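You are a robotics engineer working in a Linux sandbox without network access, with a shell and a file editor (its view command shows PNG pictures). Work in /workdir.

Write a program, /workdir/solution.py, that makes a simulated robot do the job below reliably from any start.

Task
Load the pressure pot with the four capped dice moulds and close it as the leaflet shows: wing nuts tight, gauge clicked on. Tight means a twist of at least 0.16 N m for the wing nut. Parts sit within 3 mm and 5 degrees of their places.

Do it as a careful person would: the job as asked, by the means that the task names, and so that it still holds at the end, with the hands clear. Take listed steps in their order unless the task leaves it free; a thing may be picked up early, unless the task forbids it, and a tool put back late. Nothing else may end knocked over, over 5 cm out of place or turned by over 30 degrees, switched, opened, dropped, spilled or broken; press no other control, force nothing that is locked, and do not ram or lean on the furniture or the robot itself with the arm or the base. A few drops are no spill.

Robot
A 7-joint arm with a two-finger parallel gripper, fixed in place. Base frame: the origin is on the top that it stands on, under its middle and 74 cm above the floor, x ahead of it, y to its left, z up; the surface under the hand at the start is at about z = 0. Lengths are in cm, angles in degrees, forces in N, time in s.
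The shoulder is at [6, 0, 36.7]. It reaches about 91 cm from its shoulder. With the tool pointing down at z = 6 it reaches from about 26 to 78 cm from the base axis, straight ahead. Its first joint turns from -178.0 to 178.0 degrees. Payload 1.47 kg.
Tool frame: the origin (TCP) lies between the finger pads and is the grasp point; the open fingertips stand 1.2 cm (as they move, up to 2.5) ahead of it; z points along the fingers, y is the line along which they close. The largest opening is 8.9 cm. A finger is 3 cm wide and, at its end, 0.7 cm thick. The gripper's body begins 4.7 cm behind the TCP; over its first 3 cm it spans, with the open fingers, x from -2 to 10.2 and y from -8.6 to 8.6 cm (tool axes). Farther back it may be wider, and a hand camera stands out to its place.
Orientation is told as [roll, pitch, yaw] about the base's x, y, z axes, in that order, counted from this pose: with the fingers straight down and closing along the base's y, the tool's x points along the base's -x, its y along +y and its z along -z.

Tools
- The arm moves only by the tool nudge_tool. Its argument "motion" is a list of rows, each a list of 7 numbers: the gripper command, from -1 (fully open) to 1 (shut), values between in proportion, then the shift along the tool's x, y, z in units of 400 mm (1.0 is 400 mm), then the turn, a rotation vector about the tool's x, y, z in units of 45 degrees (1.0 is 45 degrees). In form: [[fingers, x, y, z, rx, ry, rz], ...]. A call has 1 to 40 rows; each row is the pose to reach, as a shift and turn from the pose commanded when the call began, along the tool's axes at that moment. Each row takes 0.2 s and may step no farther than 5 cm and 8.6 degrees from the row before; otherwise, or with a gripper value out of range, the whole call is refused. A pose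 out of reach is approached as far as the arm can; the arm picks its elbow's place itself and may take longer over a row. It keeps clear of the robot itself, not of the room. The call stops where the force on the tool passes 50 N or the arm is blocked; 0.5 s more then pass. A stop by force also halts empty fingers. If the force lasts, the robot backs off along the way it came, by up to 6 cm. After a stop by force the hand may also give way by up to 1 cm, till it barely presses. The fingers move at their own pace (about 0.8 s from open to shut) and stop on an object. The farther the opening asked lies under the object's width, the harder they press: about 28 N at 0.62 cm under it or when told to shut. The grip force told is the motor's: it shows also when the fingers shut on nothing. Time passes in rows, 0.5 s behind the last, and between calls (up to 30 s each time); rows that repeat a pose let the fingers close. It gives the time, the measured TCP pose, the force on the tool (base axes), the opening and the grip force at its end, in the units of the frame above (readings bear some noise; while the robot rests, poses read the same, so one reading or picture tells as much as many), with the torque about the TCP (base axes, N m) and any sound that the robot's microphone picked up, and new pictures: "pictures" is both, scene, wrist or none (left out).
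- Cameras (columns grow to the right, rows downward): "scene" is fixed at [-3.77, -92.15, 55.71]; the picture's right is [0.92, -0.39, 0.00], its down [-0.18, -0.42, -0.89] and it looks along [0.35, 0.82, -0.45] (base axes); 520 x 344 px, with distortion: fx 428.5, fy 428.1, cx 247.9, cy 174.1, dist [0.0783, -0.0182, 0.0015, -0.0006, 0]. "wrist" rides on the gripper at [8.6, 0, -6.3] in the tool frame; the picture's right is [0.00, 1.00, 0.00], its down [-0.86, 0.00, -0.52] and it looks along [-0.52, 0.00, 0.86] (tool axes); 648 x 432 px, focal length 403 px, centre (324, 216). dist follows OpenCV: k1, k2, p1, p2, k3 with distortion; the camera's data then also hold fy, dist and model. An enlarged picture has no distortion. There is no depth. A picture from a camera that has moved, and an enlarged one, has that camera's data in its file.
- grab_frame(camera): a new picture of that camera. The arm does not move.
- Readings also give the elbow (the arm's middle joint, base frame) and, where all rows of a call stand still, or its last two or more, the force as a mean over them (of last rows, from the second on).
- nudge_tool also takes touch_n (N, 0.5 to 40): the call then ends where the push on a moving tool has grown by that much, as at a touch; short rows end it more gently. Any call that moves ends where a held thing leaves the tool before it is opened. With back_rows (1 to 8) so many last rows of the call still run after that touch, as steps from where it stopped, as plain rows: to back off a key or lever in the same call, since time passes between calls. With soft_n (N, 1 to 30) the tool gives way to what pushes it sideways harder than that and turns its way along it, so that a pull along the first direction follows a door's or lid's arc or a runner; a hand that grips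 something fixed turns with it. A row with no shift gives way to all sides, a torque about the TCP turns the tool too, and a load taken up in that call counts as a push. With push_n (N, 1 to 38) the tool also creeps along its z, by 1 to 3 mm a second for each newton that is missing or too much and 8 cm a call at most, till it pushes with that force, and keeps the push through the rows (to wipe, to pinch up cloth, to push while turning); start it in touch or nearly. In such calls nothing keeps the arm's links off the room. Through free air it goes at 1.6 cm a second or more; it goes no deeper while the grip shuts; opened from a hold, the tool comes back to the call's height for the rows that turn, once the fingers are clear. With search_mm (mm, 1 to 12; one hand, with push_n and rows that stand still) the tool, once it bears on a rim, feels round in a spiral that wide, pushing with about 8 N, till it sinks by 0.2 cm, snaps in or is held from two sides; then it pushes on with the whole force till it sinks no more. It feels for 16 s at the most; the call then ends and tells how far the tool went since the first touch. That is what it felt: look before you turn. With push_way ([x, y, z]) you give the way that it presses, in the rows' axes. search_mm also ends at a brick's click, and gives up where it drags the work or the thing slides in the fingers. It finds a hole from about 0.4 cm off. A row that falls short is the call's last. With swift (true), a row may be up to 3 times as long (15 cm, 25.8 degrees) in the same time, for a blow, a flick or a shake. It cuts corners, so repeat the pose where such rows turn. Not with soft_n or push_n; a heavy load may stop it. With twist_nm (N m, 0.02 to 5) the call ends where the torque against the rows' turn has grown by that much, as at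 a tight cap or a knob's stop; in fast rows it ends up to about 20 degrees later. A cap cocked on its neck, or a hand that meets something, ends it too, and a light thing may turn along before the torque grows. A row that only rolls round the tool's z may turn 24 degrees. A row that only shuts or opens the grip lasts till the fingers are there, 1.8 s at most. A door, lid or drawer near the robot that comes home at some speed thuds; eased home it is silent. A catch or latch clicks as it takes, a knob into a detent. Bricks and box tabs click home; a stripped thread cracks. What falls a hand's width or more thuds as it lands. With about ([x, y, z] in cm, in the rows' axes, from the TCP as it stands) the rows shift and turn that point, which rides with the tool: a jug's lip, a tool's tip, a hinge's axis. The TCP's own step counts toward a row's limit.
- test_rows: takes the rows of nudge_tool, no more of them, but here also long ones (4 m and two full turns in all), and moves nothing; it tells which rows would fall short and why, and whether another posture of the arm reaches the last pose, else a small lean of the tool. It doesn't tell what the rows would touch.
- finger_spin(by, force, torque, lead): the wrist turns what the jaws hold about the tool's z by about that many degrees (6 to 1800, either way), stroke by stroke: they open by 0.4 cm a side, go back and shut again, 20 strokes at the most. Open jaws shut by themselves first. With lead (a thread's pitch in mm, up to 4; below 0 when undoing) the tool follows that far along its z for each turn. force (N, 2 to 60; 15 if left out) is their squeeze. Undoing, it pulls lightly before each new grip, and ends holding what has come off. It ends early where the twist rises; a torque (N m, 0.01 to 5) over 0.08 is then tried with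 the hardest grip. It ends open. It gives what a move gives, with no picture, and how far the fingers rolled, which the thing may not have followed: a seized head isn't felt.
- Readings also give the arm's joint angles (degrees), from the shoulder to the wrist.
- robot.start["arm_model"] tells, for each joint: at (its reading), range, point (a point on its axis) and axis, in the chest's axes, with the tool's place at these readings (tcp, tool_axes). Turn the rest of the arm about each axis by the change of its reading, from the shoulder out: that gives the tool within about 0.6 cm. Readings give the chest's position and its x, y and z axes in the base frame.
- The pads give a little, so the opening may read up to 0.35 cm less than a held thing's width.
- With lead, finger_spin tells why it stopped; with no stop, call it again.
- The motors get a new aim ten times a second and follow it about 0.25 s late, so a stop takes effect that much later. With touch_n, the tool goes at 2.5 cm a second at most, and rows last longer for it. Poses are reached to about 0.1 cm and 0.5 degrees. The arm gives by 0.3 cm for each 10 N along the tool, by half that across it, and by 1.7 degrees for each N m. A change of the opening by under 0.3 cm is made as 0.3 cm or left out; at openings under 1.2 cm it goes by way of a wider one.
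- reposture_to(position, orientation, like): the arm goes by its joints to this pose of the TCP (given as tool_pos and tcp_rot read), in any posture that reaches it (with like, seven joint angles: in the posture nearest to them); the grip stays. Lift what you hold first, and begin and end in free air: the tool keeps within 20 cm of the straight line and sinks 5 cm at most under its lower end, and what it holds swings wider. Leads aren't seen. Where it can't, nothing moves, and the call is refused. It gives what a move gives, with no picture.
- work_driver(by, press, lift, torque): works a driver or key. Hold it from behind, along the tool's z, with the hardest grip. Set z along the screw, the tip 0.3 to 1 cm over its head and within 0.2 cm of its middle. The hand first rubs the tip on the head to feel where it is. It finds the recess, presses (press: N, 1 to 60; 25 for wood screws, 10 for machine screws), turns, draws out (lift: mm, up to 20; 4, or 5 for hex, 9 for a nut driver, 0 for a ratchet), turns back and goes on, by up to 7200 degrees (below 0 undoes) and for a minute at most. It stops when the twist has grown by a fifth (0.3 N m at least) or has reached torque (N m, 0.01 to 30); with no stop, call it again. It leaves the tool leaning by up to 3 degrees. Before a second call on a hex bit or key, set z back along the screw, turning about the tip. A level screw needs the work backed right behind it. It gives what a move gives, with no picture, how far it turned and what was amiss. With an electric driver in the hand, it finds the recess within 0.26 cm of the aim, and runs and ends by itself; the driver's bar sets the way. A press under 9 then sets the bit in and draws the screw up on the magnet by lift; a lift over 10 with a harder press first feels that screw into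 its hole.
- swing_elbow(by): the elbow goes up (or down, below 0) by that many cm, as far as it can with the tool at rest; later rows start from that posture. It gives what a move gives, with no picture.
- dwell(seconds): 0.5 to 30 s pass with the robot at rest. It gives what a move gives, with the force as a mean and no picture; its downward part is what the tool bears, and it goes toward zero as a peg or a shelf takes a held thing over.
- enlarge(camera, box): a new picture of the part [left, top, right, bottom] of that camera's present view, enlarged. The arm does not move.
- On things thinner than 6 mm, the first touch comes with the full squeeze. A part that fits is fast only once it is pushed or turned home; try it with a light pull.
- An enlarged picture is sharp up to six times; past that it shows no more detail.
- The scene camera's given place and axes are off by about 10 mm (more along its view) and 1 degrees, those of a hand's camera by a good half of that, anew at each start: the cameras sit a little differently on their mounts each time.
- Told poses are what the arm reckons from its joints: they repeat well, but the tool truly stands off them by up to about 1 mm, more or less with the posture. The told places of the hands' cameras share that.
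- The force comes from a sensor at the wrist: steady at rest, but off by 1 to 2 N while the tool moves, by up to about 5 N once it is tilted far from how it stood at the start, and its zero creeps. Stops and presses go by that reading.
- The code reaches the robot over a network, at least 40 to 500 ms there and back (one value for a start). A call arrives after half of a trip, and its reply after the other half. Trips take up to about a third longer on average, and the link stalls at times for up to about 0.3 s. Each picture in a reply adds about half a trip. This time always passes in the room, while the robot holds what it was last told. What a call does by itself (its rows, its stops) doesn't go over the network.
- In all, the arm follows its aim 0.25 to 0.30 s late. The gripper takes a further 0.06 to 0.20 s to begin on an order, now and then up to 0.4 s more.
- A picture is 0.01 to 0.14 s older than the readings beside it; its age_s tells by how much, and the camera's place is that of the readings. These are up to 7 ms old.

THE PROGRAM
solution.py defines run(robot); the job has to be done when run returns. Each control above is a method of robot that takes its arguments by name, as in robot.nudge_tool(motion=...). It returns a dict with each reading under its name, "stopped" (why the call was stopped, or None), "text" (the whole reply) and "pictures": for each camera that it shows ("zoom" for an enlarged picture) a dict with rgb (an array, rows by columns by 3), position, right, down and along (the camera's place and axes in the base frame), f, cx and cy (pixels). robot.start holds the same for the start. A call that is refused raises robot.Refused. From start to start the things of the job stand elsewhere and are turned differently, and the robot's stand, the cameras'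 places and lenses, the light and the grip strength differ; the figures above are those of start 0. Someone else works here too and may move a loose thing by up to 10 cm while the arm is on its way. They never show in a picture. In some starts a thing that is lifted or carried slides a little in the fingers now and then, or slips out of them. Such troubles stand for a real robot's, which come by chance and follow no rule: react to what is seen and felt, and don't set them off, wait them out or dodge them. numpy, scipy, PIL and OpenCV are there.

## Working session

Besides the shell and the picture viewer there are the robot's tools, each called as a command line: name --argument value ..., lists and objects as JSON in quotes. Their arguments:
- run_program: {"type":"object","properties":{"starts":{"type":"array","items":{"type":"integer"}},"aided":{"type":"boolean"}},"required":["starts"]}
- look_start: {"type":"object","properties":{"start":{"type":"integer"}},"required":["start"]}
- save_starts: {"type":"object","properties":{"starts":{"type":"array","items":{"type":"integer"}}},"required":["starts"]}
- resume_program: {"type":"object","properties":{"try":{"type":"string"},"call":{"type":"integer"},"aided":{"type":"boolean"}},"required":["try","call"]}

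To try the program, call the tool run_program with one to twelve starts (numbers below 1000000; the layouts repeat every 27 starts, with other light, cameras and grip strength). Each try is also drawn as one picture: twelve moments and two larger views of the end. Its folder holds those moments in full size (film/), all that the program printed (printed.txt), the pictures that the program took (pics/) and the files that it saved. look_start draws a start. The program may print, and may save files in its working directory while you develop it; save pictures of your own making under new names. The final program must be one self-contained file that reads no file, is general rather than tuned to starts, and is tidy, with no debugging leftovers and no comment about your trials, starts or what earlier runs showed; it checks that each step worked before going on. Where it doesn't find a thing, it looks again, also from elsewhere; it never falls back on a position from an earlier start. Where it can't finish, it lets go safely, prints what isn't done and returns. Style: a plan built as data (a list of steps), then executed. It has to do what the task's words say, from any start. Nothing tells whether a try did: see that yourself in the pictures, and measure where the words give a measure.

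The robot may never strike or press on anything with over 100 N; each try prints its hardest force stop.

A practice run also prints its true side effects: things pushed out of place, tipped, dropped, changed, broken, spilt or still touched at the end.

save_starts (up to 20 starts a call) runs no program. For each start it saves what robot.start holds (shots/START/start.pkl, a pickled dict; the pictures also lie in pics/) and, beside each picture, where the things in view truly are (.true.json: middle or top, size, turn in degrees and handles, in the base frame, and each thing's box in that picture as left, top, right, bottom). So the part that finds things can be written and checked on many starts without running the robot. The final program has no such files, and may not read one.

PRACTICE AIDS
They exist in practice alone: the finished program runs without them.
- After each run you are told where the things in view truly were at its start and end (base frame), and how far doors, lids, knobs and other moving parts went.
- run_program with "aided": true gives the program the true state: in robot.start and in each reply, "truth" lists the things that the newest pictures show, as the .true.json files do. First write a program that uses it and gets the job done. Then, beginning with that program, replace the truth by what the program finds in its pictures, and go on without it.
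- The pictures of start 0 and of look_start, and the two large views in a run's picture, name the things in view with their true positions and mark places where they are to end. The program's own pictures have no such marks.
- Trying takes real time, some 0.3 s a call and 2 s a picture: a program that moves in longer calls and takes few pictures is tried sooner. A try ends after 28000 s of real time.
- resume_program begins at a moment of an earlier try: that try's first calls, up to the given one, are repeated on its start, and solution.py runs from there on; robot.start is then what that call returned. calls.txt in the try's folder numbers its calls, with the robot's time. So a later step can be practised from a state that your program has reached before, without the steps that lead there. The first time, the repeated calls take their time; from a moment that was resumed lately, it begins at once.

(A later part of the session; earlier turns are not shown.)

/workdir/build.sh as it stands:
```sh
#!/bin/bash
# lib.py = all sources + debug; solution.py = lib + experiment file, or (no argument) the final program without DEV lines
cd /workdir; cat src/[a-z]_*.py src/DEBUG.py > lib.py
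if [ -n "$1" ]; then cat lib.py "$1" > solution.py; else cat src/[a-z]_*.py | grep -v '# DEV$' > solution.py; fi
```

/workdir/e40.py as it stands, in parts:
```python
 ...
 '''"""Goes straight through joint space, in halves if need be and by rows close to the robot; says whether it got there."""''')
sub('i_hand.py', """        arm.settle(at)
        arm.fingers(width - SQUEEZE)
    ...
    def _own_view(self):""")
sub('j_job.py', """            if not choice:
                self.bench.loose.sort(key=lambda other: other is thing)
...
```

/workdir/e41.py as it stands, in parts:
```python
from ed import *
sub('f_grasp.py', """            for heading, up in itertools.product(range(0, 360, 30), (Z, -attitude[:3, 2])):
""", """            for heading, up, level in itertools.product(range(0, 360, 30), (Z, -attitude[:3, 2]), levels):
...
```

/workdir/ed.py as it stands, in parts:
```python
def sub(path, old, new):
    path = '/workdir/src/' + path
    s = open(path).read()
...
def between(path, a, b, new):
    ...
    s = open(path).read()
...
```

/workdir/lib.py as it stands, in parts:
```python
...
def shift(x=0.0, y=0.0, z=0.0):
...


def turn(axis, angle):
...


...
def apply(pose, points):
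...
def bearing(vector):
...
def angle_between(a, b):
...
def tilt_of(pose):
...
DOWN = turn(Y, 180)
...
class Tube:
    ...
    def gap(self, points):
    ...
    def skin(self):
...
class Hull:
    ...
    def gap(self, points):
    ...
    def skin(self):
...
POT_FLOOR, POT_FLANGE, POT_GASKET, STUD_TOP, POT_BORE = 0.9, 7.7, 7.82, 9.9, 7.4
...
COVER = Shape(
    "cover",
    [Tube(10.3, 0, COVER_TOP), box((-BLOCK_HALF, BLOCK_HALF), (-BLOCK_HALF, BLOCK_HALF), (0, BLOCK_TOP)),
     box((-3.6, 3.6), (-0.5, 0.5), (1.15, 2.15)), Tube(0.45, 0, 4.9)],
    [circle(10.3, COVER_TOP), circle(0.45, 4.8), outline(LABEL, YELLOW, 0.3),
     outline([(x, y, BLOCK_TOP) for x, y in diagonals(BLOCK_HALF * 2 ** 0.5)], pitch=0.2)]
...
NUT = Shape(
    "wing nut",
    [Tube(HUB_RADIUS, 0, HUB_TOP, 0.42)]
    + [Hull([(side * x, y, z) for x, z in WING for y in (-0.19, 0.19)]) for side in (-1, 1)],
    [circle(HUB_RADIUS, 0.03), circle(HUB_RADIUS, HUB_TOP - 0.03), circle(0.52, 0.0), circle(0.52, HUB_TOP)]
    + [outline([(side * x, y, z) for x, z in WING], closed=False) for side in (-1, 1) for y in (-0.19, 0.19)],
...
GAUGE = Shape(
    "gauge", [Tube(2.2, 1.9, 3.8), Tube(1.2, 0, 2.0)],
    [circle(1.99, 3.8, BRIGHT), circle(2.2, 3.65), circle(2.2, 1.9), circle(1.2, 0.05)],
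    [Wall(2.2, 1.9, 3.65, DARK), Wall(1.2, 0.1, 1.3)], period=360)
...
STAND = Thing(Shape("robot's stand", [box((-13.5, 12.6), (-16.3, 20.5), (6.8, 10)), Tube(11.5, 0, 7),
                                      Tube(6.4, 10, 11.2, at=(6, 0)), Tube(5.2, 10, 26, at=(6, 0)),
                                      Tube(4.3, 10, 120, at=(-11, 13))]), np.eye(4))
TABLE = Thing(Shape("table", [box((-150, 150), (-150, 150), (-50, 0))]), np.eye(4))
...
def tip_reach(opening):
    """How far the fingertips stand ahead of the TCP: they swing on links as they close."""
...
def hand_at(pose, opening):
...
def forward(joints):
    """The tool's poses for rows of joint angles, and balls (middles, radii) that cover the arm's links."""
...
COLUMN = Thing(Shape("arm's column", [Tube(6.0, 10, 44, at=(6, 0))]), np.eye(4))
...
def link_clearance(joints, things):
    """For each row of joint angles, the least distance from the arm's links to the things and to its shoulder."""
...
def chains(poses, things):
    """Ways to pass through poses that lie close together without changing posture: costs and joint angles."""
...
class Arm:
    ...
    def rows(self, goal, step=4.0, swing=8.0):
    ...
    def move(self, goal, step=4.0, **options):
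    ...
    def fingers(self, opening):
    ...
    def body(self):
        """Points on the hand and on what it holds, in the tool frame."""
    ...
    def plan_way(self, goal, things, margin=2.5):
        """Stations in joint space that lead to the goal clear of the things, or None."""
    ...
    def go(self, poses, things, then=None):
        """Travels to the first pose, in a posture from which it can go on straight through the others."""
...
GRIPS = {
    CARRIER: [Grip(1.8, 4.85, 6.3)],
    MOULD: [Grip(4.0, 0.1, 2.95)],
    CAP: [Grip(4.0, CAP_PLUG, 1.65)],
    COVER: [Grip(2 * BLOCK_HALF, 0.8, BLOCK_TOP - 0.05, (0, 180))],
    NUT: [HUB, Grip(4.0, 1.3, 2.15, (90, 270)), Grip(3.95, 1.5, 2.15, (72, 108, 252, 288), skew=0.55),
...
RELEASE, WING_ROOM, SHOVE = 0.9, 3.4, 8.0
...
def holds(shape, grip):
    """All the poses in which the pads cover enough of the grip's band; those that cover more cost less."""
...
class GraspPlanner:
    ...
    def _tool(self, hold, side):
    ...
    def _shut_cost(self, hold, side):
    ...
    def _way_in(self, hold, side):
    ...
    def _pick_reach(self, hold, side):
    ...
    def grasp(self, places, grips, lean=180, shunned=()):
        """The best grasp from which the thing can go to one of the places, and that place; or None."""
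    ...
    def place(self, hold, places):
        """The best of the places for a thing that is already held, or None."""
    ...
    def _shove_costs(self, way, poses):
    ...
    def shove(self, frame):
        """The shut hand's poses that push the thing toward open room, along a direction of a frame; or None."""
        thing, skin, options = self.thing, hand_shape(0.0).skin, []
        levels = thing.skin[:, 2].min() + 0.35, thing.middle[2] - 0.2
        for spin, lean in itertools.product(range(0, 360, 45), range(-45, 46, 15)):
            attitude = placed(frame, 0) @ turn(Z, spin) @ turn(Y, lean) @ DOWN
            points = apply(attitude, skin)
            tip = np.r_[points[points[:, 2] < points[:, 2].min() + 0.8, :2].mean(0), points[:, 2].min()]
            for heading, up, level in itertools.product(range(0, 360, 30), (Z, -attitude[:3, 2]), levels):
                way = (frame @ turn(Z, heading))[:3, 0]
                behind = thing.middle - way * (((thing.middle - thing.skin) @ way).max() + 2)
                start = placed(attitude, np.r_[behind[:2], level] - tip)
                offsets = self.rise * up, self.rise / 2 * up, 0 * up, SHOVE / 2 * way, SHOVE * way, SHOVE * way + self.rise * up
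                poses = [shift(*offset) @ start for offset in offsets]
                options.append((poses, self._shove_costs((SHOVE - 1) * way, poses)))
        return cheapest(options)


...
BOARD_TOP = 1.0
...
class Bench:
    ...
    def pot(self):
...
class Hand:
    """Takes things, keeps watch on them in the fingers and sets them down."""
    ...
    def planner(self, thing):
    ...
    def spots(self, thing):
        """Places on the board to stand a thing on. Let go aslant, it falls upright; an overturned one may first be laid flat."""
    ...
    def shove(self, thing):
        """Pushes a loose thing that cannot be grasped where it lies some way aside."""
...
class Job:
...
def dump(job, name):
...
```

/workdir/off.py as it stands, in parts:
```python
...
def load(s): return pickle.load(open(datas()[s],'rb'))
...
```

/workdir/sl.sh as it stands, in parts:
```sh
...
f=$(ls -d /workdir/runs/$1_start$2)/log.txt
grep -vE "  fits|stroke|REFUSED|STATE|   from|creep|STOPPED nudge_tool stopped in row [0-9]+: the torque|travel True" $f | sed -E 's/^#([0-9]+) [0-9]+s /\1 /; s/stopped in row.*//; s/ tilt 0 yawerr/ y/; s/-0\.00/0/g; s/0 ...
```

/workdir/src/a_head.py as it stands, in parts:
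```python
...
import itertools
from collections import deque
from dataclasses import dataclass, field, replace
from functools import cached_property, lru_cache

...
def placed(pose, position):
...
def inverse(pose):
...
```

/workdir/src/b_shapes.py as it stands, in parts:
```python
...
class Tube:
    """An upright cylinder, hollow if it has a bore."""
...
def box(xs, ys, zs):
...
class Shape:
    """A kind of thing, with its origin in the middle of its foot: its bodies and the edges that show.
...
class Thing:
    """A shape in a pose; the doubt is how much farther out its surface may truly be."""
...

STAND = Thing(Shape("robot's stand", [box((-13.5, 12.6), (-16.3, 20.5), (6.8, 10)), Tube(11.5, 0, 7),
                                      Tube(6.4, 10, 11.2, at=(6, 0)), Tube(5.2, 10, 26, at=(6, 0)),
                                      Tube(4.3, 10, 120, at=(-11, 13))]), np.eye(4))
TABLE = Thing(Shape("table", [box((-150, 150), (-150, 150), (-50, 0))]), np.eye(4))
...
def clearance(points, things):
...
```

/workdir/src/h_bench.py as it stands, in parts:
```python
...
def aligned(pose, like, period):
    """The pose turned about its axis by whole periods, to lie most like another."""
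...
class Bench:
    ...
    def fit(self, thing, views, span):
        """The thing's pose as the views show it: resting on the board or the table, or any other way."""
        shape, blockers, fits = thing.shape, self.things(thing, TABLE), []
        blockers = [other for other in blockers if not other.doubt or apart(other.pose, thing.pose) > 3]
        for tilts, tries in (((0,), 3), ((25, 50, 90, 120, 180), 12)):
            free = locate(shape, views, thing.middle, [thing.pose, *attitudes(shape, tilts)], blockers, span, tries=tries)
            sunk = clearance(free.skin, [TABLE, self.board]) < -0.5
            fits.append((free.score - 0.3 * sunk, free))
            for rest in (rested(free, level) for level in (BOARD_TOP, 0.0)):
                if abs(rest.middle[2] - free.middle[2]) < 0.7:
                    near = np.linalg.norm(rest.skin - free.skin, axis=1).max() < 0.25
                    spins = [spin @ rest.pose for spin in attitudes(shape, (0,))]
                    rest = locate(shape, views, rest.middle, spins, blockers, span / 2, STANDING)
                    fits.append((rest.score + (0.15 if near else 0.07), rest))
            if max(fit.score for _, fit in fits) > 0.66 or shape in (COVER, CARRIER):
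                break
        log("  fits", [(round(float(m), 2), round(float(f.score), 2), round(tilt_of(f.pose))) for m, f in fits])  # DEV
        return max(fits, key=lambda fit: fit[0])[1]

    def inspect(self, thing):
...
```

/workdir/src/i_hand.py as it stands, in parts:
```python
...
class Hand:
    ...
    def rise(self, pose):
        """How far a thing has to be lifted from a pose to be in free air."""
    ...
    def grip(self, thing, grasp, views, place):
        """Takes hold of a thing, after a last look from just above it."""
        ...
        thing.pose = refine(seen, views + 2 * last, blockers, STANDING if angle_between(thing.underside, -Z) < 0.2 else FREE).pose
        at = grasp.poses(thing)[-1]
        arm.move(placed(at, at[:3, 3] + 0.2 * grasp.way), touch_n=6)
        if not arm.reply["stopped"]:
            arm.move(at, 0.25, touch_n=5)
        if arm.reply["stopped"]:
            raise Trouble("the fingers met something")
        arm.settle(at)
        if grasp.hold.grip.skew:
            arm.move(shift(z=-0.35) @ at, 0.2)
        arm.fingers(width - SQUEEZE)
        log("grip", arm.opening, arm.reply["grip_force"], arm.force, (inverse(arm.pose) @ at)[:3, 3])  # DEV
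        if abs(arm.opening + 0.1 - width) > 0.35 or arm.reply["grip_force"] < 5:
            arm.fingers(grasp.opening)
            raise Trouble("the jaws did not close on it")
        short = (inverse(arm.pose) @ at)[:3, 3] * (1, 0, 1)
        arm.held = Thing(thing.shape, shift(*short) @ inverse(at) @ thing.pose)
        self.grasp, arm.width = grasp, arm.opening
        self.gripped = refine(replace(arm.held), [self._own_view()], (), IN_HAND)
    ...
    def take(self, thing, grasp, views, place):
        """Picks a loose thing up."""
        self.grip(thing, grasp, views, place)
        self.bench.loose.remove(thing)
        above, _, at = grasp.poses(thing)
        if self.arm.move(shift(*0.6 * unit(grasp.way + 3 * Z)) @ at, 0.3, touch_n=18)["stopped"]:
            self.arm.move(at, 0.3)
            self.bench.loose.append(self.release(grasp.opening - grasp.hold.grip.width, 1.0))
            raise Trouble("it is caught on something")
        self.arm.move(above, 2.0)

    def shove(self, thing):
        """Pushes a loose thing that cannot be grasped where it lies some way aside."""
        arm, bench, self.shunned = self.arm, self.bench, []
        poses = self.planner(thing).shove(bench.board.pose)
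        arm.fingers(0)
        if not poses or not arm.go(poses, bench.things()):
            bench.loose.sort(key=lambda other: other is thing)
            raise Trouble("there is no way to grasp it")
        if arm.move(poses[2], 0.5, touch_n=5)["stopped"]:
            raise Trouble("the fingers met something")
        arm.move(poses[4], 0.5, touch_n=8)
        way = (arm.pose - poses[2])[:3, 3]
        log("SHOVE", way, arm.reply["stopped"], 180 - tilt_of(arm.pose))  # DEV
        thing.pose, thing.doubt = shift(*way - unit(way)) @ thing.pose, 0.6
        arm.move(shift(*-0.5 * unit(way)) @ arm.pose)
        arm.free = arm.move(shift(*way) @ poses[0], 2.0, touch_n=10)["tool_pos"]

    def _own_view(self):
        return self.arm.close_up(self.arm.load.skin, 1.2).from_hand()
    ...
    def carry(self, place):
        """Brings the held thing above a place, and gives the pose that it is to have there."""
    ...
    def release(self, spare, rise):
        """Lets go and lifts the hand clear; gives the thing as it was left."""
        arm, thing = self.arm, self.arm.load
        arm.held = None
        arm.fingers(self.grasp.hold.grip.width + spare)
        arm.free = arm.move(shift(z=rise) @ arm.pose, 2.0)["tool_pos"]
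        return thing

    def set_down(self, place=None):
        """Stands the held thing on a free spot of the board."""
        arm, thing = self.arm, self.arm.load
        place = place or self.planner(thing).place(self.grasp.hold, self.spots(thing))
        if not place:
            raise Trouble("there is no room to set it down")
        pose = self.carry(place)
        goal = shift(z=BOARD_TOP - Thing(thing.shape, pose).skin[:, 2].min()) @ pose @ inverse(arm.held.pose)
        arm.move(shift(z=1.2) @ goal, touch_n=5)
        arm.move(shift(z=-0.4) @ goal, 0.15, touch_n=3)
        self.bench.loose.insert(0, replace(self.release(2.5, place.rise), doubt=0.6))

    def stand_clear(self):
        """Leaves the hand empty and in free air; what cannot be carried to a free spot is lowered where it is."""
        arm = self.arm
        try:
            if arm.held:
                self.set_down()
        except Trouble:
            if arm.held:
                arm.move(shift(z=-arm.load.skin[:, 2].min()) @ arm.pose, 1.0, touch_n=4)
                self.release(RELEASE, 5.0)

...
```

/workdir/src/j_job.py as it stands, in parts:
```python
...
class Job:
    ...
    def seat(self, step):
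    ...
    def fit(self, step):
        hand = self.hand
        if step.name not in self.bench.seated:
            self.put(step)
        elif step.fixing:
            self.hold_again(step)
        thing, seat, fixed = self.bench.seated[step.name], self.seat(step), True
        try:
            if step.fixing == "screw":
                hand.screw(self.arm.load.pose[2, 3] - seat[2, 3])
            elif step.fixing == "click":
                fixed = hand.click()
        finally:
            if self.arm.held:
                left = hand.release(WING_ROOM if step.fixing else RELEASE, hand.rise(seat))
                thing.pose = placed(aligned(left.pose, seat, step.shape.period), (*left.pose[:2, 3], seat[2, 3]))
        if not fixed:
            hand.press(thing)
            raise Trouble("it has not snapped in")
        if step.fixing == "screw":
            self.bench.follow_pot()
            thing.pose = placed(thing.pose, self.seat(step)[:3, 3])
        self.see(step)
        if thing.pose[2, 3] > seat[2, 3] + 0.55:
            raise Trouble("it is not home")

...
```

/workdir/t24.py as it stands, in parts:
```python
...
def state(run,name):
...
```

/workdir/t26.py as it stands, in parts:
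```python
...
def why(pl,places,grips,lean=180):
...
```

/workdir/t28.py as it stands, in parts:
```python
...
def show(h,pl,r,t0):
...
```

```bash
cd /workdir && f() { sed -E 's/^#([0-9]+) [0-9]+s /\1 /' runs/029_start$1/log.txt | awk -v a=$2 -v b=$3 '$1>=a && $1<=b' | cut -c1-${4:-260}; }; echo 15; f 15 236 250; f 15 268 276;  f 15 290 312; echo 2; f 2 115 135; echo 26; f 26 129 160; echo 25; f 25 107 122; echo 20; f 20 321 322; f 20 142 142 600
```

```text
15
248   fits [(0.59, 0.59, 11), (0.66, 0.59, 0), (0.56, 0.56, 176), (0.68, 0.53, 180)]
248 inspect wing nut 2 [23.89 -48.54 1.10] tilt 180.00 score 0.53 | err [-0.01 0.16 -1.00] tilt 0 yawerr -8.31
248 NO GRASP
248 STATE nograsp2 clock 476.00
249 TROUBLE there is no way to grasp it
268   fits [(-0.06, 0.24, 3), (0.78, 0.78, 91), (0.78, 0.63, 90)]
268 inspect wing nut 2 [10.85 -22.50 0.68] tilt 91.00 score 0.78 | err [0.05 0.10 -0.12] tilt 90 yawerr -0.21
268 NO GRASP
268 STATE nograsp0 clock 530.10
274 SHOVE [-0.06 -3.06 0.03] stopped in row 8: the force on the tool changed by as much as was asked; the commanded pose now lies on the row's line, as far along as the tool got 15.00
290 hover [-0.09 0.09 -0.00] 0.81 | err [-0.03 0.12 0.03] tilt 90 yawerr 0.06
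297 STOPPED nudge_tool stopped in row 3: the force on the tool passed its limit at 50 N (the readings are from after the stop); the commanded pose is now the measured one
297 grip 3.92 27.40 [-0.30 0.86 3.81] [-0.02 0.07 -0.20]
298 gripped [-0.07 0.04 -0.01] [0.10 0.56 -0.02] 0.83 | err [-0.01 0.03 0.03] tilt 90 yawerr -0.80
306   travel True 2 [-113, 61, -2, 117, -115, -68, 2] [16, -34, 9]
309 in hand [-0.04 0.01 0.04] [0.09 -0.23 -0.03] 0.85 | err [0.07 0.05 0.03] tilt 25 yawerr -0.81
311 TROUBLE it has slipped out of the fingers
2
115 grip 3.92 27.40 [-0.99 0.76 4.15] [-0.03 -0.05 -0.22]
116 gripped [-0.10 -0.06 0.08] [0.05 0.13 -0.09] 0.79 | err [0.13 0.07 0.04] tilt 90 yawerr -1.00
128   travel True 3 [-112, 49, 32, 118, 28, 66, -147] [28, -31, 9]
131 in hand [-0.13 0.03 0.06] [0.00 -1.07 -0.06] 0.81 | err [0.07 0.12 0.11] tilt 25 yawerr -0.53
133 TROUBLE it has slipped out of the fingers
26
129 grip 3.92 21.90 [-0.12 -1.74 1.94] [-0.05 -0.02 -0.19]
130 gripped [-0.18 -0.03 0.10] [-0.11 -0.47 0.18] 0.65 | err [0.05 -0.01 0.03] tilt 90 yawerr 2.97
132   travel False None [-11, 11, 12, 154, -9, 15, 8] [41, 2, 9]
133   travel False None [-11, 11, 12, 154, -9, 15, 8] [41, 2, 9]
134   travel False None [-11, 11, 12, 154, -9, 15, 8] [41, 2, 9]
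135   travel False None [-11, 11, 12, 154, -9, 15, 8] [41, 2, 9]
136 TROUBLE there is no way to its place
136   travel False None [-11, 11, 12, 154, -9, 15, 8] [41, 2, 9]
137   travel False None [-11, 11, 12, 154, -9, 15, 8] [41, 2, 9]
142 STOPPED reposture_to the held thing left the tool; the commanded pose is now the measured one
142 SOUND heard: thud
142 TROUBLE it has slipped out of the fingers
150   fits [(0.17, 0.17, 15), (0.24, 0.17, 0), (0.28, 0.28, 95)]
150 inspect wing nut 2 [38.88 7.71 2.58] tilt 95.19 score 0.28 | err [0.28 -1.39 0.78] tilt 90 yawerr 1.07
158   fits [(0.77, 0.77, 2), (0.86, 0.71, 0)]
158 inspect wing nut 2 [24.99 2.02 2.10] tilt 0.00 score 0.71 | err [-0.01 0.02 -0.00] tilt 0 yawerr 0.17
158 UP after 3
158 END
25
107   fits [(0.85, 0.85, 1), (0.99, 0.84, 0)]
107 inspect cap 2 [28.11 -30.97 1.90] tilt 0.00 score 0.84 | err [-0.09 0.03 -0.00] tilt 0 yawerr -0.00
107 UP after 1
107 ===== wing nut
114   fits [(0.24, 0.24, 6), (0.26, 0.19, 0), (0.73, 0.73, 93), (0.72, 0.57, 90)]
114 inspect wing nut 2 [10.68 -48.33 0.70] tilt 92.83 score 0.73 | err [-0.02 -0.03 -0.10] tilt 90 yawerr -0.36
114 NO GRASP
114 STATE nograsp0 clock 175.80
120 SHOVE [0.09 -7.99 0.04] None 0.10
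20
321 STOPPED nudge_tool stopped in row 2: the arm was blocked (arm near the robot's body); the commanded pose is now the measured one
321   travel False 2 [-66, 2, 50, 166, 102, -23, 11] [23, -21, 14]
142 SHORT row 1, 2 (row 1: the arm would meet the robot's body; short by 2.5 cm and 0.0 degrees; no clear posture reaches the last pose from here; it does with the tool turned by [-10.0, 11.0, 5.0] degrees about the base axes)
```

```bash
cd /workdir && cat > x5.py <<'EOF'

def run(robot):
    job = Job(robot); arm = job.arm
    arm.go([shift(28, -28, 22) @ turn(Z, 130) @ DOWN], [TABLE, STAND])
    rng = np.random.default_rng(1); out = []
    for opening in (1.3, 3.7, 6.0):
        arm.fingers(opening); n = 0
        while n < 220:
            p = np.array([rng.uniform(2, 18), rng.uniform(-24, -8), rng.uniform(2, 9)])
            pose = shift(*p) @ turn(Z, rng.uniform(0, 360)) @ turn(Y, rng.uniform(-65, 65)) @ DOWN
            pts = hand_at(pose, opening).skin
            c = STAND.gap(pts).min()
            if not 0.0 < c < 3.0 or pts[:, 2].min() < 0: continue
            costs, ways = chains([pose], [TABLE, STAND])
            if not len(costs): continue
            n += 1
            r = robot.test_rows(motion=[arm.rows(pose, 400, 720)[0]])
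            out.append((pose, opening, r.get('would fall short'), r['text']))
    pickle.dump(out, open('oracle.pkl', 'wb'))
EOF
./build.sh x5.py
```

```text
(no output)
```

run_program --starts '[20]'

```text
start 20: the program ran to its end; ended at 136 s after 668 calls; force stops 0; side effects: none; picture: runs/030_start20/film.png
truly, at the start (base frame, cm): mould carrier middle [22.5, 21.0, 4.2], turned -90.0 degrees; mould cap middle [38.4, 41.1, 1.9], turned 173.0 degrees; dice mould middle [18.5, 32.1, 2.5], turned 90.0 degrees; mould cap middle [38.6, 27.0, 1.9], turned 161.0 degrees; dice mould middle [32.0, 32.2, 2.5], turned 91.0 degrees; mould cap middle [47.9, 33.7, 1.5], turned -41.0 degrees; dice mould middle [26.0, 32.1, 2.5], turned 90.0 degrees; pot cover middle [39.4, -39.2, 3.5], turned -122.0 degrees; wing nut middle [18.9, -15.8, 2.1], turned -71.0 degrees; wing nut middle [12.0, -14.7, 1.6], turned -173.0 degrees; wing nut middle [9.9, -33.1, 0.7], turned -101.0 degrees; wing nut middle [10.9, -43.8, 0.8], turned -90.0 degrees; pressure gauge middle [32.0, -20.0, 2.9], turned -35.0 degrees; pot leaflet middle [59.9, -2.0, 13.3], turned -91.0 degrees
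truly, at the end (base frame, cm): mould carrier middle [22.5, 21.0, 4.2], turned -90.0 degrees; mould cap middle [38.4, 41.1, 1.9], turned 173.0 degrees; dice mould middle [18.5, 32.1, 2.5], turned 90.0 degrees; mould cap middle [38.6, 27.0, 1.9], turned 161.0 degrees; dice mould middle [32.0, 32.2, 2.5], turned 91.0 degrees; mould cap middle [47.9, 33.7, 1.5], turned -41.0 degrees; dice mould middle [26.0, 32.1, 2.5], turned 90.0 degrees; pot cover middle [39.4, -39.2, 3.5], turned -122.0 degrees; wing nut middle [18.9, -15.8, 2.1], turned -71.0 degrees; wing nut middle [12.0, -14.7, 1.6], turned -173.0 degrees; wing nut middle [9.9, -33.1, 0.7], turned -101.0 degrees; wing nut middle [10.9, -43.8, 0.8], turned -90.0 degrees; pressure gauge middle [32.0, -20.0, 2.9], turned -35.0 degrees; pressure pot middle [26.5, 0.0, 6.0], turned -90.0 degrees; blue carrying board middle [30.0, 0.0, 0.5], turned -90.0 degrees; pot leaflet middle [59.9, -2.0, 13.3], turned -91.0 degrees
```

```bash
cd /workdir && cat > t33.py <<'EOF'
from off import *
import re, collections
D=pickle.load(open('runs/030_start20/oracle.pkl','rb'))
print(collections.Counter(re.sub(r'-?[\d.]+','#',str(d[2]))[:170] for d in D).most_common(8))
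rows=[]
for pose,op,r,_ in D:
    sh=hand_at(pose,op).shape; pts=apply(pose,sh.skin); g=STAND.gap(pts); i=g.argmin()
    bad=bool(r) and 'no clear posture' in r
    rows.append((g[i],op,bad,not r,*sh.skin[i],*pts[i]))
R=np.array(rows)
for lo in np.arange(0,3,.25):
    m=(R[:,0]>=lo)&(R[:,0]<lo+.25); print(lo,m.sum(),'bad',R[m,2].sum(),'direct ok',R[m,3].sum())
print('bad with large gap'); print(R[(R[:,2]==1)][np.argsort(-R[(R[:,2]==1),0])][:25])
print('ok with small gap'); print(R[(R[:,2]==0)][np.argsort(R[(R[:,2]==0),0])][:25])
EOF
python t33.py
```

```text
[('None', 608), ("row # (row #: the arm would meet the robot's body; short by # cm and # degrees; no clear posture reaches the last pose from here; it does with the tool turned by [#, #, #", 21), ("row # (row #: the arm would meet the robot's body; short by # cm and # degrees; no clear posture reaches the last pose from here)", 13), ("row # (row #: the arm would meet the robot's body; short by # cm and # degrees; another posture of the arm reaches the last pose)", 6), ('row # (row #: joint # at its end (# is at the shoulder); short by # cm and # degrees; no clear posture reaches the last pose from here; it does with the tool turned by [#', 5), ('row # (row #: joint # at its end (# is at the shoulder); short by # cm and # degrees; no clear posture reaches the last pose from here)', 3), ('row # (row #: joint # at its end (# is at the shoulder); short by # cm and # degrees; another posture of the arm reaches the last pose)', 3), ('row # (row #: joint #, # at its end (# is at the shoulder); short by # cm and # degrees; another posture of the arm reaches the last pose)', 1)]
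0.0 85 bad 14.0 direct ok 68.0
0.25 79 bad 10.0 direct ok 66.0
0.5 81 bad 9.0 direct ok 70.0
0.75 74 bad 7.0 direct ok 67.0
1.0 63 bad 2.0 direct ok 61.0
1.25 62 bad 0.0 direct ok 62.0
1.5 46 bad 0.0 direct ok 45.0
1.75 42 bad 0.0 direct ok 41.0
2.0 37 bad 0.0 direct ok 37.0
2.25 25 bad 0.0 direct ok 25.0
2.5 36 bad 0.0 direct ok 36.0
2.75 30 bad 0.0 direct ok 30.0
bad with large gap
[[  1.08   3.7    1.     0.    -1.5   -2.55   2.47  13.68 -11.77   8.38]
 [  1.03   3.7    1.     0.     2.4   -4.9   -4.5   13.63 -12.58   8.7 ]
 [  1.     3.7    1.     0.     9.6   -1.3   -6.     8.25 -13.45  11.  ]
 [  0.97   3.7    1.     0.     0.22   6.7   -3.84  13.49  -3.66  10.97]
 [  0.96   1.3    1.     0.     1.45   2.56  -2.17  13.56  -9.65  10.73]
 [  0.84   3.7    1.     0.     1.05   4.14  -1.75  13.44 -10.78  10.59]
 [  0.84   6.     1.     0.    -1.5   -3.     2.13  13.44 -13.17   7.64]
 [  0.82   1.3    1.     0.     0.65   5.73  -3.34  13.42 -12.88   8.56]
 [  0.78   6.     1.     0.    -1.45   4.7   -1.77  13.22 -13.07  10.78]
 [  0.73   1.3    1.     0.     0.65   5.73  -3.34  13.33 -13.74   8.41]
 [  0.65   1.3    1.     0.     1.5   -1.35   2.54  13.25  -8.8    7.34]
 [  0.64   3.7    1.     0.    -1.5   -2.55   2.47  13.24  -7.87   8.22]
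 [  0.63   3.7    1.     0.     2.4    4.9   -4.5   13.23  -6.04   8.52]
 [  0.61   3.7    1.     0.     0.65  -6.08  -3.36  13.2   -3.34  10.61]
 [  0.57   6.     1.     0.    -2.4   -4.9   -4.5   12.29  -7.56  10.57]
 [  0.52   6.     1.     0.    -2.4   -4.9   -4.5   12.    -6.79  10.52]
 [  0.52   6.     1.     0.    -1.45   2.7   -3.04  13.1  -16.82   7.79]
 [  0.52   6.     1.     0.    -1.5   -3.7    0.85  13.12  -7.78   6.52]
 [  0.49   6.     1.     0.    -2.4   -4.9   -4.5   12.19  -5.13  10.49]
 [  0.45   1.3    1.     0.     9.6   -1.3   -6.     6.81 -10.27  10.45]
 [  0.42   3.7    1.     0.    -1.5    1.85  -0.96  12.77 -16.37   6.38]
 [  0.41   3.7    1.     0.    -1.5   -2.55   2.47  13.01 -12.01   7.44]
 [  0.4    3.7    1.     0.     1.5   -2.55   2.47  13.    -7.75   7.32]
 [  0.34   6.     1.     0.    -1.5   -3.7    2.13  12.94 -11.11   6.98]
 [  0.33   6.     1.     0.     1.5   -3.7    2.13  12.93 -12.29   6.78]]
ok with small gap
[[  0.     3.7    0.     1.    -2.4    4.9   -4.5    4.64 -16.3    7.94]
 [  0.01   1.3    0.     1.     0.22  -5.62  -4.34  12.56 -16.31   7.04]
 [  0.01   6.     0.     1.    -1.5    3.7   -0.01   2.32 -16.31   6.82]
 [  0.01   3.7    0.     1.     1.    -3.2    1.57  12.61 -14.69   6.79]
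 [  0.01   3.7    0.     1.    -0.65   6.7   -3.84  -0.62 -16.31   9.86]
 [  0.01   6.     0.     0.     1.5   -3.    -1.72  12.03 -16.31   6.79]
 [  0.02   6.     0.     1.    -1.05  -6.27  -2.9    0.24 -16.13  10.02]
 [  0.02   1.3    0.     1.    -2.52   2.94  -5.45  12.48 -16.32   9.32]
 [  0.03   3.7    0.     1.     1.05   3.48  -1.21  12.63 -15.72   9.83]
 [  0.03   1.3    0.     1.     2.64   4.9   -6.41   0.28 -16.14  10.03]
 [  0.04   3.7    0.     1.    -0.65  -6.7   -3.84   9.63 -16.34   6.96]
 [  0.04   3.7    0.     1.    -0.22   6.7   -3.84  12.59 -16.34   8.08]
 [  0.04   3.7    0.     1.     1.5    1.85   0.33  12.62 -15.41   6.76]
 [  0.05   3.7    0.     1.     0.65  -6.7   -3.84   2.2  -16.35   8.2 ]
 [  0.06   6.     0.     1.    -1.05   6.6   -3.17   4.95 -16.36   7.62]
 [  0.06   6.     0.     1.     2.4    0.98  -4.5   12.23 -16.36   9.01]
 [  0.06   6.     0.     1.     1.5   -3.     2.13  11.61 -16.36   6.81]
 [  0.06   6.     0.     1.    -2.52  -4.9   -5.45  10.71 -16.36   9.63]
 [  0.07   6.     0.     1.    -1.5    3.7    1.7    1.61 -16.37   6.95]
 [  0.07   3.7    0.     1.     9.6   -1.3   -6.     9.24 -12.13  10.07]
 [  0.07   3.7    0.     1.    -1.05  -5.45  -2.83  10.34 -16.37   9.52]
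 [  0.08   6.     0.     1.     1.05  -5.94  -2.63   8.45 -16.38  10.06]
 [  0.09   3.7    0.     1.    -2.4    0.    -4.5   12.69 -16.13   9.97]
 [  0.09   1.3    0.     1.     1.05   4.    -3.01  12.69 -16.29   9.94]
 [  0.09   6.     0.     1.     0.65  -7.57  -4.78   8.31 -16.39   8.8 ]]
```

```bash
cd /workdir && cat > t34.py <<'EOF'
from off import *
D=pickle.load(open('runs/030_start20/oracle.pkl','rb'))
P=[];B=[]
for pose,op,r,_ in D:
    if r and "robot's body" not in r: continue
    if r and 'another posture' in r: continue
    pts=hand_at(pose,op).skin; P.append(pts[STAND.gap(pts)<3.5]); B.append(bool(r))
B=np.array(B); print(len(B),B.sum())
res=[]
for xm in np.arange(12.6,14.3,.2):
  for ym in np.arange(-16.6,-12,.4):
    for zl in (5.5,6,6.4,6.8,7.2):
      for zh in (10,10.5,11,11.5):
        hit=np.array([((p[:,0]<xm)&(p[:,1]>ym)&(p[:,2]>zl)&(p[:,2]<zh)).any() for p in P])
        res.append((2*(B&~hit).sum()+(hit&~B).sum(),(B&~hit).sum(),(hit&~B).sum(),xm,ym,zl,zh))
print(np.array(sorted(res)[:12]))
import matplotlib
EOF
python t34.py 2>&1 | tail -16
```

```text
[[ 11.    1.    9.   13.8 -13.    6.4  10. ]
 [ 11.    1.    9.   13.8 -12.6   6.4  10. ]
 [ 13.    2.    9.   13.8 -13.    6.8  10. ]
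 [ 13.    2.    9.   13.8 -12.6   6.8  10. ]
 [ 14.    1.   12.   13.8 -13.4   6.4  10. ]
 [ 14.    1.   12.   13.8 -13.4   6.8  10. ]
 [ 15.    1.   13.   13.8 -13.    6.4  10.5]
 [ 15.    1.   13.   13.8 -12.6   6.   10. ]
 [ 15.    1.   13.   13.8 -12.6   6.4  10.5]
 [ 15.    1.   13.   14.  -12.6   6.4  10. ]
 [ 15.    2.   11.   14.  -12.6   6.8  10. ]
 [ 15.    5.    5.   13.6 -13.    6.   10. ]]
Traceback (most recent call last):
  File "/workdir/t34.py", line 17, in <module>
    import matplotlib
ModuleNotFoundError: No module named 'matplotlib'
```

```bash
cd /workdir && cat > e42.py <<'EOF'
from ed import *
sub('b_shapes.py', """STAND = Thing(Shape("robot's stand", [box((-13.5, 12.6), (-16.3, 20.5), (6.8, 10)), Tube(11.5, 0, 7),
                                      Tube(6.4, 10, 11.2, at=(6, 0)), Tube(5.2, 10, 26, at=(6, 0)),
""", """STAND = Thing(Shape("robot's stand", [box((-13.5, 12.6), (-16.3, 20.5), (6.8, 10)), box((0, 13.8), (-13, 17), (6.4, 10)),
                                      Tube(11.5, 0, 7), Tube(6.4, 10, 11.2, at=(6, 0)), Tube(5.2, 10, 26, at=(6, 0)),
""")
sub('i_hand.py', """        if grasp.hold.grip.skew:
            arm.move(shift(z=-0.35) @ at, 0.2)
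""", """        if grasp.hold.grip.skew and clearance(hand_at(at, width).skin, [TABLE, bench.board]) < 0.5:
            arm.fingers(width + 0.7)
            arm.move(shift(z=-0.5) @ at, 0.06, touch_n=3)
            arm.move(shift(z=0.1) @ arm.pose)
""")
sub('h_bench.py', """            sunk = clearance(free.skin, [TABLE, self.board]) < -0.5
            fits.append((free.score - 0.3 * sunk, free))
""", """            depths = np.array([BOARD_TOP, 0.0]) - free.skin[:, 2].min()
            free.pose = shift(z=depths[depths < 0.3].max(initial=0)) @ free.pose
            fits.append((free.score, free))
""")
sub('h_bench.py', "(0.15 if near else 0.07)", "(0.2 if near else 0.07)")
sub('h_bench.py', """        return max(fits, key=lambda fit: fit[0])[1]
""", """        return max(fits, key=lambda fit: fit[0] - 0.3 * (clearance(fit[1].skin, [TABLE, self.board]) < -0.5))[1]
""")
sub('i_hand.py', """            self.bench.loose.append(self.release(grasp.opening - grasp.hold.grip.width, 1.0))
""", """            self.release(grasp.opening - grasp.hold.grip.width, 1.0)
            self.bench.loose.append(thing)
""")
sub('i_hand.py', """        \"\"\"Lets go and lifts the hand clear; gives the thing as it was left.\"\"\"
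        arm, thing = self.arm, self.arm.load
        arm.held = None
""", """        \"\"\"Lets go and lifts the hand clear.\"\"\"
        arm, self.arm.held = self.arm, None
""")
sub('i_hand.py', """["tool_pos"]
        return thing
""", """["tool_pos"]
""")
between('i_hand.py', "        pose = self.carry(place)\n        goal = shift(z=BOARD_TOP", "    def stand_clear", """        pose = self.carry(place)
        thing.pose, thing.doubt = shift(z=BOARD_TOP - Thing(thing.shape, pose).skin[:, 2].min()) @ pose, 0.6
        goal = thing.pose @ inverse(arm.held.pose)
        arm.move(shift(z=1.2) @ goal, touch_n=5)
        with suppress(Slip):
            arm.move(shift(z=-0.4) @ goal, 0.15, touch_n=3)
        self.release(2.5, place.rise)
        self.bench.loose.insert(0, thing)

""")
sub('a_head.py', "from collections import deque\n", "from collections import deque\nfrom contextlib import suppress\n")
sub('j_job.py', """                left = hand.release(WING_ROOM if step.fixing else RELEASE, hand.rise(seat))
                thing.pose = placed(aligned(left.pose, seat, step.shape.period), (*left.pose[:2, 3], seat[2, 3]))
""", """                left = self.arm.load.pose
                thing.pose = placed(aligned(left, seat, step.shape.period), (*left[:2, 3], seat[2, 3]))
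                hand.release(WING_ROOM if step.fixing else RELEASE, hand.rise(seat))
""")
EOF
cat ed.py; python e42.py && ./build.sh x4.py && sed -n '/def set_down/,/def stand_clear/p' src/i_hand.py; cat t8.py | head -40; ls shots | head -40; ls runs/*/data.pkl | wc -l
```

```text
def sub(path, old, new):
    path = '/workdir/src/' + path
    s = open(path).read()
    assert s.count(old) == 1, (path, old, s.count(old))
    open(path, 'w').write(s.replace(old, new))
def between(path, a, b, new):
    path = '/workdir/src/' + path
    s = open(path).read()
    assert s.count(a) == 1, (path, a, s.count(a))
    i = s.index(a); j = s.index(b, i + 1) if b else len(s)
    open(path, 'w').write(s[:i] + new + s[j:])
    def set_down(self, place=None):
        """Stands the held thing on a free spot of the board."""
        arm, thing = self.arm, self.arm.load
        place = place or self.planner(thing).place(self.grasp.hold, self.spots(thing))
        if not place:
            raise Trouble("there is no room to set it down")
        pose = self.carry(place)
        thing.pose, thing.doubt = shift(z=BOARD_TOP - Thing(thing.shape, pose).skin[:, 2].min()) @ pose, 0.6
        goal = thing.pose @ inverse(arm.held.pose)
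        arm.move(shift(z=1.2) @ goal, touch_n=5)
        with suppress(Slip):
            arm.move(shift(z=-0.4) @ goal, 0.15, touch_n=3)
        self.release(2.5, place.rise)
        self.bench.loose.insert(0, thing)

    def stand_clear(self):
from off import *
import cProfile,pstats
def scene(s):
    d,mount,P,V,S=calib(s); P.pose[2,3]=1
    F=P.pose@turn(Z,90); F[2,3]=0
    room=[TABLE,STAND,Thing(Shape('board',[box((-13.5,20.5),(-45,45),(0,1))]),F),Thing(Shape('back',[Hull([(x,y,z) for y in (-27,27) for x,z in ((22,0),(34,28),(60,28),(60,0))]),box((42,60),(-90,90),(0,120))]),F)]
    T=[]
    for t in d['truth']:
        if t['name'] in SH and t['name']!='pressure pot':
            th=tpose(t)
            if t['tilt']>5:
                g=[g for u,g in d['nuts']+d['round'] if u is t][0]
                th=locate(th.shape,[mk(x,mount) for x in g],np.array(t['centre']),attitudes(th.shape,(0,25,50,90,120)),span=1,tries=10); th.pose[2,3]-=.1
            T.append(th)
    return P,F,room,T
def plan(s,P,F,room,T):
    steps=[(CARRIER,P.pose@shift(z=POT_FLOOR),11)]+[(MOULD,P.pose@shift(*at,POT_FLOOR+CARRIER_FLOOR),10) for at in RINGS]+[(CAP,P.pose@shift(*at,POT_FLOOR+CARRIER_FLOOR+2.4),8) for at in RINGS]+[(COVER,P.pose@shift(z=POT_GASKET),4)]+[(NUT,P.pose@shift(*at,POT_GASKET+COVER_TOP),4) for at in STUDS]+[(GAUGE,P.pose@shift(z=POT_GASKET+3.6),4)]
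    done=[P]
    for sh,seat,rise in steps:
        c=[t for t in T if t.shape is sh]
        if not c: continue
        th=c[0]; T.remove(th); t0=time.time()
        pl=GraspPlanner(th,room+T+done,5)
        sides=GRIPS[sh][0].sides if sh is COVER else range(0,360,15)
        places=[Place(seat@turn(Z,a),rise,None if sh is NUT else a,180*(sh is NUT)) for a in sides]
        r=pl.grasp(places,GRIPS[sh][:1],1 if sh in(NUT,COVER,GAUGE,CARRIER) else 21); how='seat'
        if not r:
            spot=F@shift(12,-18,1); how='spot'
            places=[Place(spot@shift(z=0.84*np.sin(np.radians(abs(k))))@turn(Z,a)@turn(Y,k),5,cost=abs(k)/12) for a in range(0,360,45) for k in (0,-15,15,-30,30)]
            r=pl.grasp(places,GRIPS[sh])
        if r:
            g,p=r; h=g.hold
            print(s,sh.name,th.middle.round(0),round(tilt_of(th.pose)),how,'w',h.grip.width,'lean',round(90-bearing(-h.pose[[0,2],2])),'tip',apply(h.pose,(0,0,tip_reach(h.grip.width))),'side',g.side,'open',g.opening,'way',g.way.round(1),'cam@put',round(bearing((p.pose@h.pose)[:3,0])),'res',round(tilt_of(p.pose)),np.array(list(pl._costs(h,g.side,p))).round(1),round(time.time()-t0,1))
        else: print(s,sh.name,th.middle,round(tilt_of(th.pose)),'NONE',round(time.time()-t0,1))
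        done.append(Thing(sh,seat))
if __name__=='__main__':
  for s in map(int,sys.argv[1:]):
    a=scene(s); cProfile.run('plan(s,*a)','/tmp/prof')
    if len(sys.argv)==2: pstats.Stats('/tmp/prof').sort_stats('cumtime').print_stats(16)
0
1
10
11
12
13
14
15
16
17
18
19
2
20
21
22
23
24
25
26
27
28
29
3
30
31
32
33
34
35
36
37
38
39
4
5
6
7
8
9
11
```

```bash
cd /workdir && cat > t35.py <<'EOF'
from t28 import *
s,b=state('028_start20','nograsp2'); nut=b.loose[0]; h=Hand(None,b)
b.loose=[nut]+[t for t in b.loose if t.shape is GAUGE]
b.seated['cover']=Thing(COVER,b.pot.pose@shift(z=POT_GASKET))
t0=time.time(); pl=h.planner(nut); show(h,pl,pl.grasp(h.spots(nut),GRIPS[NUT]),t0)
ok=why(pl,h.spots(nut),GRIPS[NUT])
for hold,side,re in ok[:40]:
    at=pl._tool(hold,side); print(hold.grip.width,hold.grip.aside,side,'rel',round(angle_between(-hold.pose[:3,2],Z)),'pick',round(180-tilt_of(at)),at[:3,2],'cam',at[:3,0],round(pl._shut_cost(hold,side),1),round(pl._way_in(hold,side)[0],1),round(pl._pick_reach(hold,side),1),len(re))
t0=time.time(); P=pl.shove(b.board.pose); print(P,time.time()-t0)
EOF
python t35.py
```

```text
NONE 4.9
Counter({'shut': 2078})
None 7.813255548477173
```

```bash
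cd /workdir && cat > t36.py <<'EOF'
from t28 import *
s,b=state('028_start20','nograsp2'); nut=b.loose[0]; h=Hand(None,b)
b.loose=[nut]+[t for t in b.loose if t.shape is GAUGE]
b.seated['cover']=Thing(COVER,b.pot.pose@shift(z=POT_GASKET))
pl=h.planner(nut); R=[]
for g in GRIPS[NUT]:
  for hold in holds(NUT,g):
    for side in g.sides:
        at=pl._tool(hold,side)
        if at[2,2]>-.3: continue
        sh=hand_at(at,g.width).shape; pts=apply(at,sh.skin); sl=0.035*(tip_reach(g.width)-sh.skin[:,2])
        d={t.shape.name:round(float((t.gap(pts)-sl).min()),2) for t in pl.solid if (t.gap(pts)-sl).min()<1}
        R.append((min(d.values(),default=1),g.width,g.aside,side,round(angle_between(-hold.pose[:3,2],Z)),round(180-tilt_of(at)),at[:3,2],apply(at,(0,0,tip_reach(g.width))),d))
R.sort(key=lambda r:-r[0])
for r in R[:14]: print(*r)
print(sorted({round(90-bearing(-ho.pose[[0,2],2])) for ho in holds(NUT,GRIPS[NUT][3])}))
EOF
python t36.py
```

```text
0.07 0.38 -1.5 0 80 29 [-0.48 -0.07 -0.87] [ 13.5  -14.55   2.37] {"robot's stand": 0.07, 'board': 0.59, 'pot': 0.49, 'cover': 0.17}
0.07 0.38 1.5 180 80 29 [-0.48 -0.07 -0.87] [ 13.5  -14.55   2.37] {"robot's stand": 0.07, 'board': 0.59, 'pot': 0.49, 'cover': 0.17}
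0.05 0.38 -1.5 0 80 29 [-0.48 -0.07 -0.87] [ 13.73 -14.56   2.19] {"robot's stand": 0.29, 'board': 0.4, 'pot': 0.26, 'cover': 0.05}
0.05 0.38 1.5 180 80 29 [-0.48 -0.07 -0.87] [ 13.73 -14.56   2.19] {"robot's stand": 0.29, 'board': 0.4, 'pot': 0.26, 'cover': 0.05}
-0.15 0.38 -1.5 0 80 29 [-0.48 -0.07 -0.87] [ 13.27 -14.55   2.56] {"robot's stand": -0.15, 'board': 0.78, 'pot': 0.72, 'cover': 0.31}
-0.15 0.38 1.5 180 80 29 [-0.48 -0.07 -0.87] [ 13.27 -14.55   2.56] {"robot's stand": -0.15, 'board': 0.78, 'pot': 0.72, 'cover': 0.31}
-0.31 0.38 -1.5 0 80 29 [-0.48 -0.07 -0.87] [ 13.1  -14.55   2.7 ] {"robot's stand": -0.31, 'board': 0.92, 'pot': 0.83, 'cover': 0.44}
-0.31 0.38 1.5 180 80 29 [-0.48 -0.07 -0.87] [ 13.1  -14.55   2.7 ] {"robot's stand": -0.31, 'board': 0.92, 'pot': 0.83, 'cover': 0.44}
-0.36 1.68 0.0 0 90 39 [-0.63 -0.07 -0.77] [ 11.45 -14.65   1.86] {'table': 0.82, "robot's stand": -0.35, 'board': 0.04, 'pot': -0.12, 'cover': -0.36}
-0.36 1.68 0.0 180 90 39 [-0.63 -0.07 -0.77] [ 11.45 -14.65   1.86] {'table': 0.82, "robot's stand": -0.35, 'board': 0.04, 'pot': -0.12, 'cover': -0.36}
-0.36 0.38 -1.5 0 70 19 [-0.32 -0.07 -0.94] [ 13.84 -14.54   2.35] {"robot's stand": -0.36, 'board': 0.8}
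-0.36 0.38 1.5 180 70 19 [-0.32 -0.07 -0.94] [ 13.84 -14.54   2.35] {"robot's stand": -0.36, 'board': 0.8}
-0.45 1.68 0.0 0 90 39 [-0.63 -0.07 -0.77] [ 11.56 -14.65   1.76] {'table': 0.73, "robot's stand": -0.25, 'board': -0.08, 'pot': -0.21, 'cover': -0.45}
-0.45 1.68 0.0 180 90 39 [-0.63 -0.07 -0.77] [ 11.56 -14.65   1.76] {'table': 0.73, "robot's stand": -0.25, 'board': -0.08, 'pot': -0.21, 'cover': -0.45}
[-80, -70, -60, -50, -40, -30, -20, -15, -10, -5, 0, 5, 30, 40, 50, 60, 70, 80, 180, 190, 200, 210, 220, 230, 240, 250, 260, 270]
```

```bash
cd /workdir && cat > e43.py <<'EOF'
from ed import *
sub('f_grasp.py', "itertools.product(range(0, 360, 45), range(-45, 46, 15))", "itertools.product(range(0, 360, 30), range(-60, 61, 15))")
EOF
python e43.py && ./build.sh x4.py && cat > t37.py <<'EOF'
from t28 import *
import lib
s,b=state('028_start20','nograsp2'); nut=b.loose[0]; h=Hand(None,b)
b.loose=[nut]+[t for t in b.loose if t.shape is GAUGE]
b.seated['cover']=Thing(COVER,b.pot.pose@shift(z=POT_GASKET))
t0=time.time(); P=h.planner(nut).shove(b.board.pose); print(time.time()-t0)
if P: print('  z',P[0][:3,2],'x',P[0][:3,0],[p[:3,3].round(1) for p in P],np.array(list(h.planner(nut)._shove_costs((P[4]-P[2])[:3,3]*7/8,P))))
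C=collections.Counter()
def ch(options):
    for poses,costs in options:
        for k,c in enumerate(costs):
            if c==np.inf: C[k, round(bearing((poses[4]-poses[2])[:3,3]))]+=1; break
        else: C['ok']+=1; print('  z',poses[0][:3,2],'x',poses[0][:3,0],poses[2][:3,3],(poses[4]-poses[2])[:3,3],(poses[0]-poses[2])[:3,3])
lib.cheapest=ch
h.planner(nut).shove(b.board.pose); print(sorted(C.items(),key=str))
EOF
python t37.py
```

```text
7.413335084915161
  z [-0.75  0.43 -0.5 ] x [-0.43  0.25  0.87] [array([ 18.4, -14.6,   6.4]), array([ 16.6, -13.5,   5.2]), array([ 14.7, -12.4,   3.9]), array([ 12.7, -15.9,   3.9]), array([ 10.7, -19.4,   3.9]), array([ 14.4, -21.5,   6.4])] [7.59 0.   1.33 0.   0.01 0.14 0.07 0.   0.   0.01]
  z [ 0.    0.87 -0.5 ] x [0.   0.5  0.87] [ 15.5  -15.76   3.91] [-8.  0.  0.] [-0.   -4.33  2.5 ]
  z [-0.43  0.75 -0.5 ] x [-0.25  0.43  0.87] [ 15.58 -13.94   3.91] [-6.93 -4.    0.  ] [ 2.17 -3.75  2.5 ]
  z [-0.43  0.75 -0.5 ] x [-0.25  0.43  0.87] [ 14.27 -12.85   3.91] [-4.   -6.93  0.  ] [ 2.17 -3.75  2.5 ]
  z [-0.75  0.43 -0.5 ] x [-0.43  0.25  0.87] [ 14.68 -12.44   3.91] [-4.   -6.93  0.  ] [ 3.75 -2.17  2.5 ]
  z [-0.75  0.43 -0.5 ] x [-0.43  0.25  0.87] [ 13.09 -12.37   3.91] [-0. -8.  0.] [ 3.75 -2.17  2.5 ]
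[('ok', 5), ((1, -30), 432), ((1, -60), 432), ((1, 0), 432), ((1, 120), 432), ((1, 30), 432), ((1, 60), 432), ((3, -120), 421), ((3, -150), 386), ((3, -90), 427), ((3, 150), 249), ((3, 180), 286), ((3, 90), 369), ((4, -120), 5), ((4, -150), 20), ((4, -90), 3), ((4, 150), 78), ((4, 180), 85), ((4, 90), 17), ((5, -120), 4), ((5, -150), 18), ((5, -90), 1), ((5, 150), 69), ((5, 180), 41), ((5, 90), 30), ((6, -150), 6), ((6, 150), 30), ((6, 180), 14), ((6, 90), 15), ((7, -150), 1), ((7, 150), 6), ((7, 180), 4), ((7, 90), 1), ((8, 180), 1)]
```

```bash
cd /workdir && cat > t38.py <<'EOF'
from t28 import *
import lib
lib.log=lambda *a: None
s,b=state('028_start26','nograsp2'); nut=b.loose[0]; h=Hand(None,b)
nut.pose=shift(-.1,-.4)@nut.pose
pl=h.planner(nut); t0=time.time(); r=pl.grasp(h.spots(nut),GRIPS[NUT]); show(h,pl,r,t0); g,p=r
arm=object.__new__(Arm); arm.random=np.random.default_rng(0)
arm.joints=np.array([-11,11,12,154,-9,15,8.]); arm.pose=forward(arm.joints)[0][0]; print(arm.pose[:3,3],arm.pose[:3,0],g.poses(nut)[0][:3,3],g.poses(nut)[0][:3,0])
arm.opening=3.9; arm.asked=3.1; arm.held=Thing(NUT,inverse(g.poses(nut)[-1])@nut.pose)
things=b.things(nut); P=p.poses(g.hold); print('put',P[0][:3,3],P[0][:3,2],P[0][:3,0])
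costs,ways=chains(P,things); print(len(costs)); 
costs = costs + np.abs(ways[:, 0] - arm.joints).max(1, initial=0) / 150
for i in costs.argsort()[[0,5,10,20]]:
    t0=time.time(); w=arm.plan_way(ways[i,0],things); print(ways[i,0].round(),costs[i].round(2),w and len(w),round(time.time()-t0,1))
pts=apply(arm.pose,arm.body()); print({t.shape.name:round(float(t.gap(pts).min()),2) for t in things+[COLUMN] if t.gap(pts).min()<4})
pts=apply(P[0],arm.body()); print({t.shape.name:round(float(t.gap(pts).min()),2) for t in things+[COLUMN] if t.gap(pts).min()<4})
print(link_clearance(np.array([arm.joints,ways[costs.argmin(),0]]),things))
EOF
python t38.py
```

```text
w 3.95 lean 90 tip [-0.62  0.    1.85] side 108 open 5.95 pick 0 put 65 res 25 [3.6 0.9 0.2 0.2 0.3 0. ] 4.3
[40.78  1.73  8.87] [1.   0.03 0.01] [40.64  2.51  8.66] [1.   0.08 0.  ]
put [39.79  1.56  8.8 ] [ 0.64  0.64 -0.42] [0.3  0.3  0.91]
159
[-115.   78.   44.  164.  -27.   -7. -102.] 2.71 None 2.0
[-116.   78.   49.  165.   -8.   -7. -117.] 2.85 None 1.8
[-116.   78.   52.  165.    4.   -7. -126.] 3.0 None 1.9
[-111.   87.   61.  141.  136.  -13.  108.] 3.32 None 1.5
{'leaflet': 2.78}
{}
[11.53  4.51]
```

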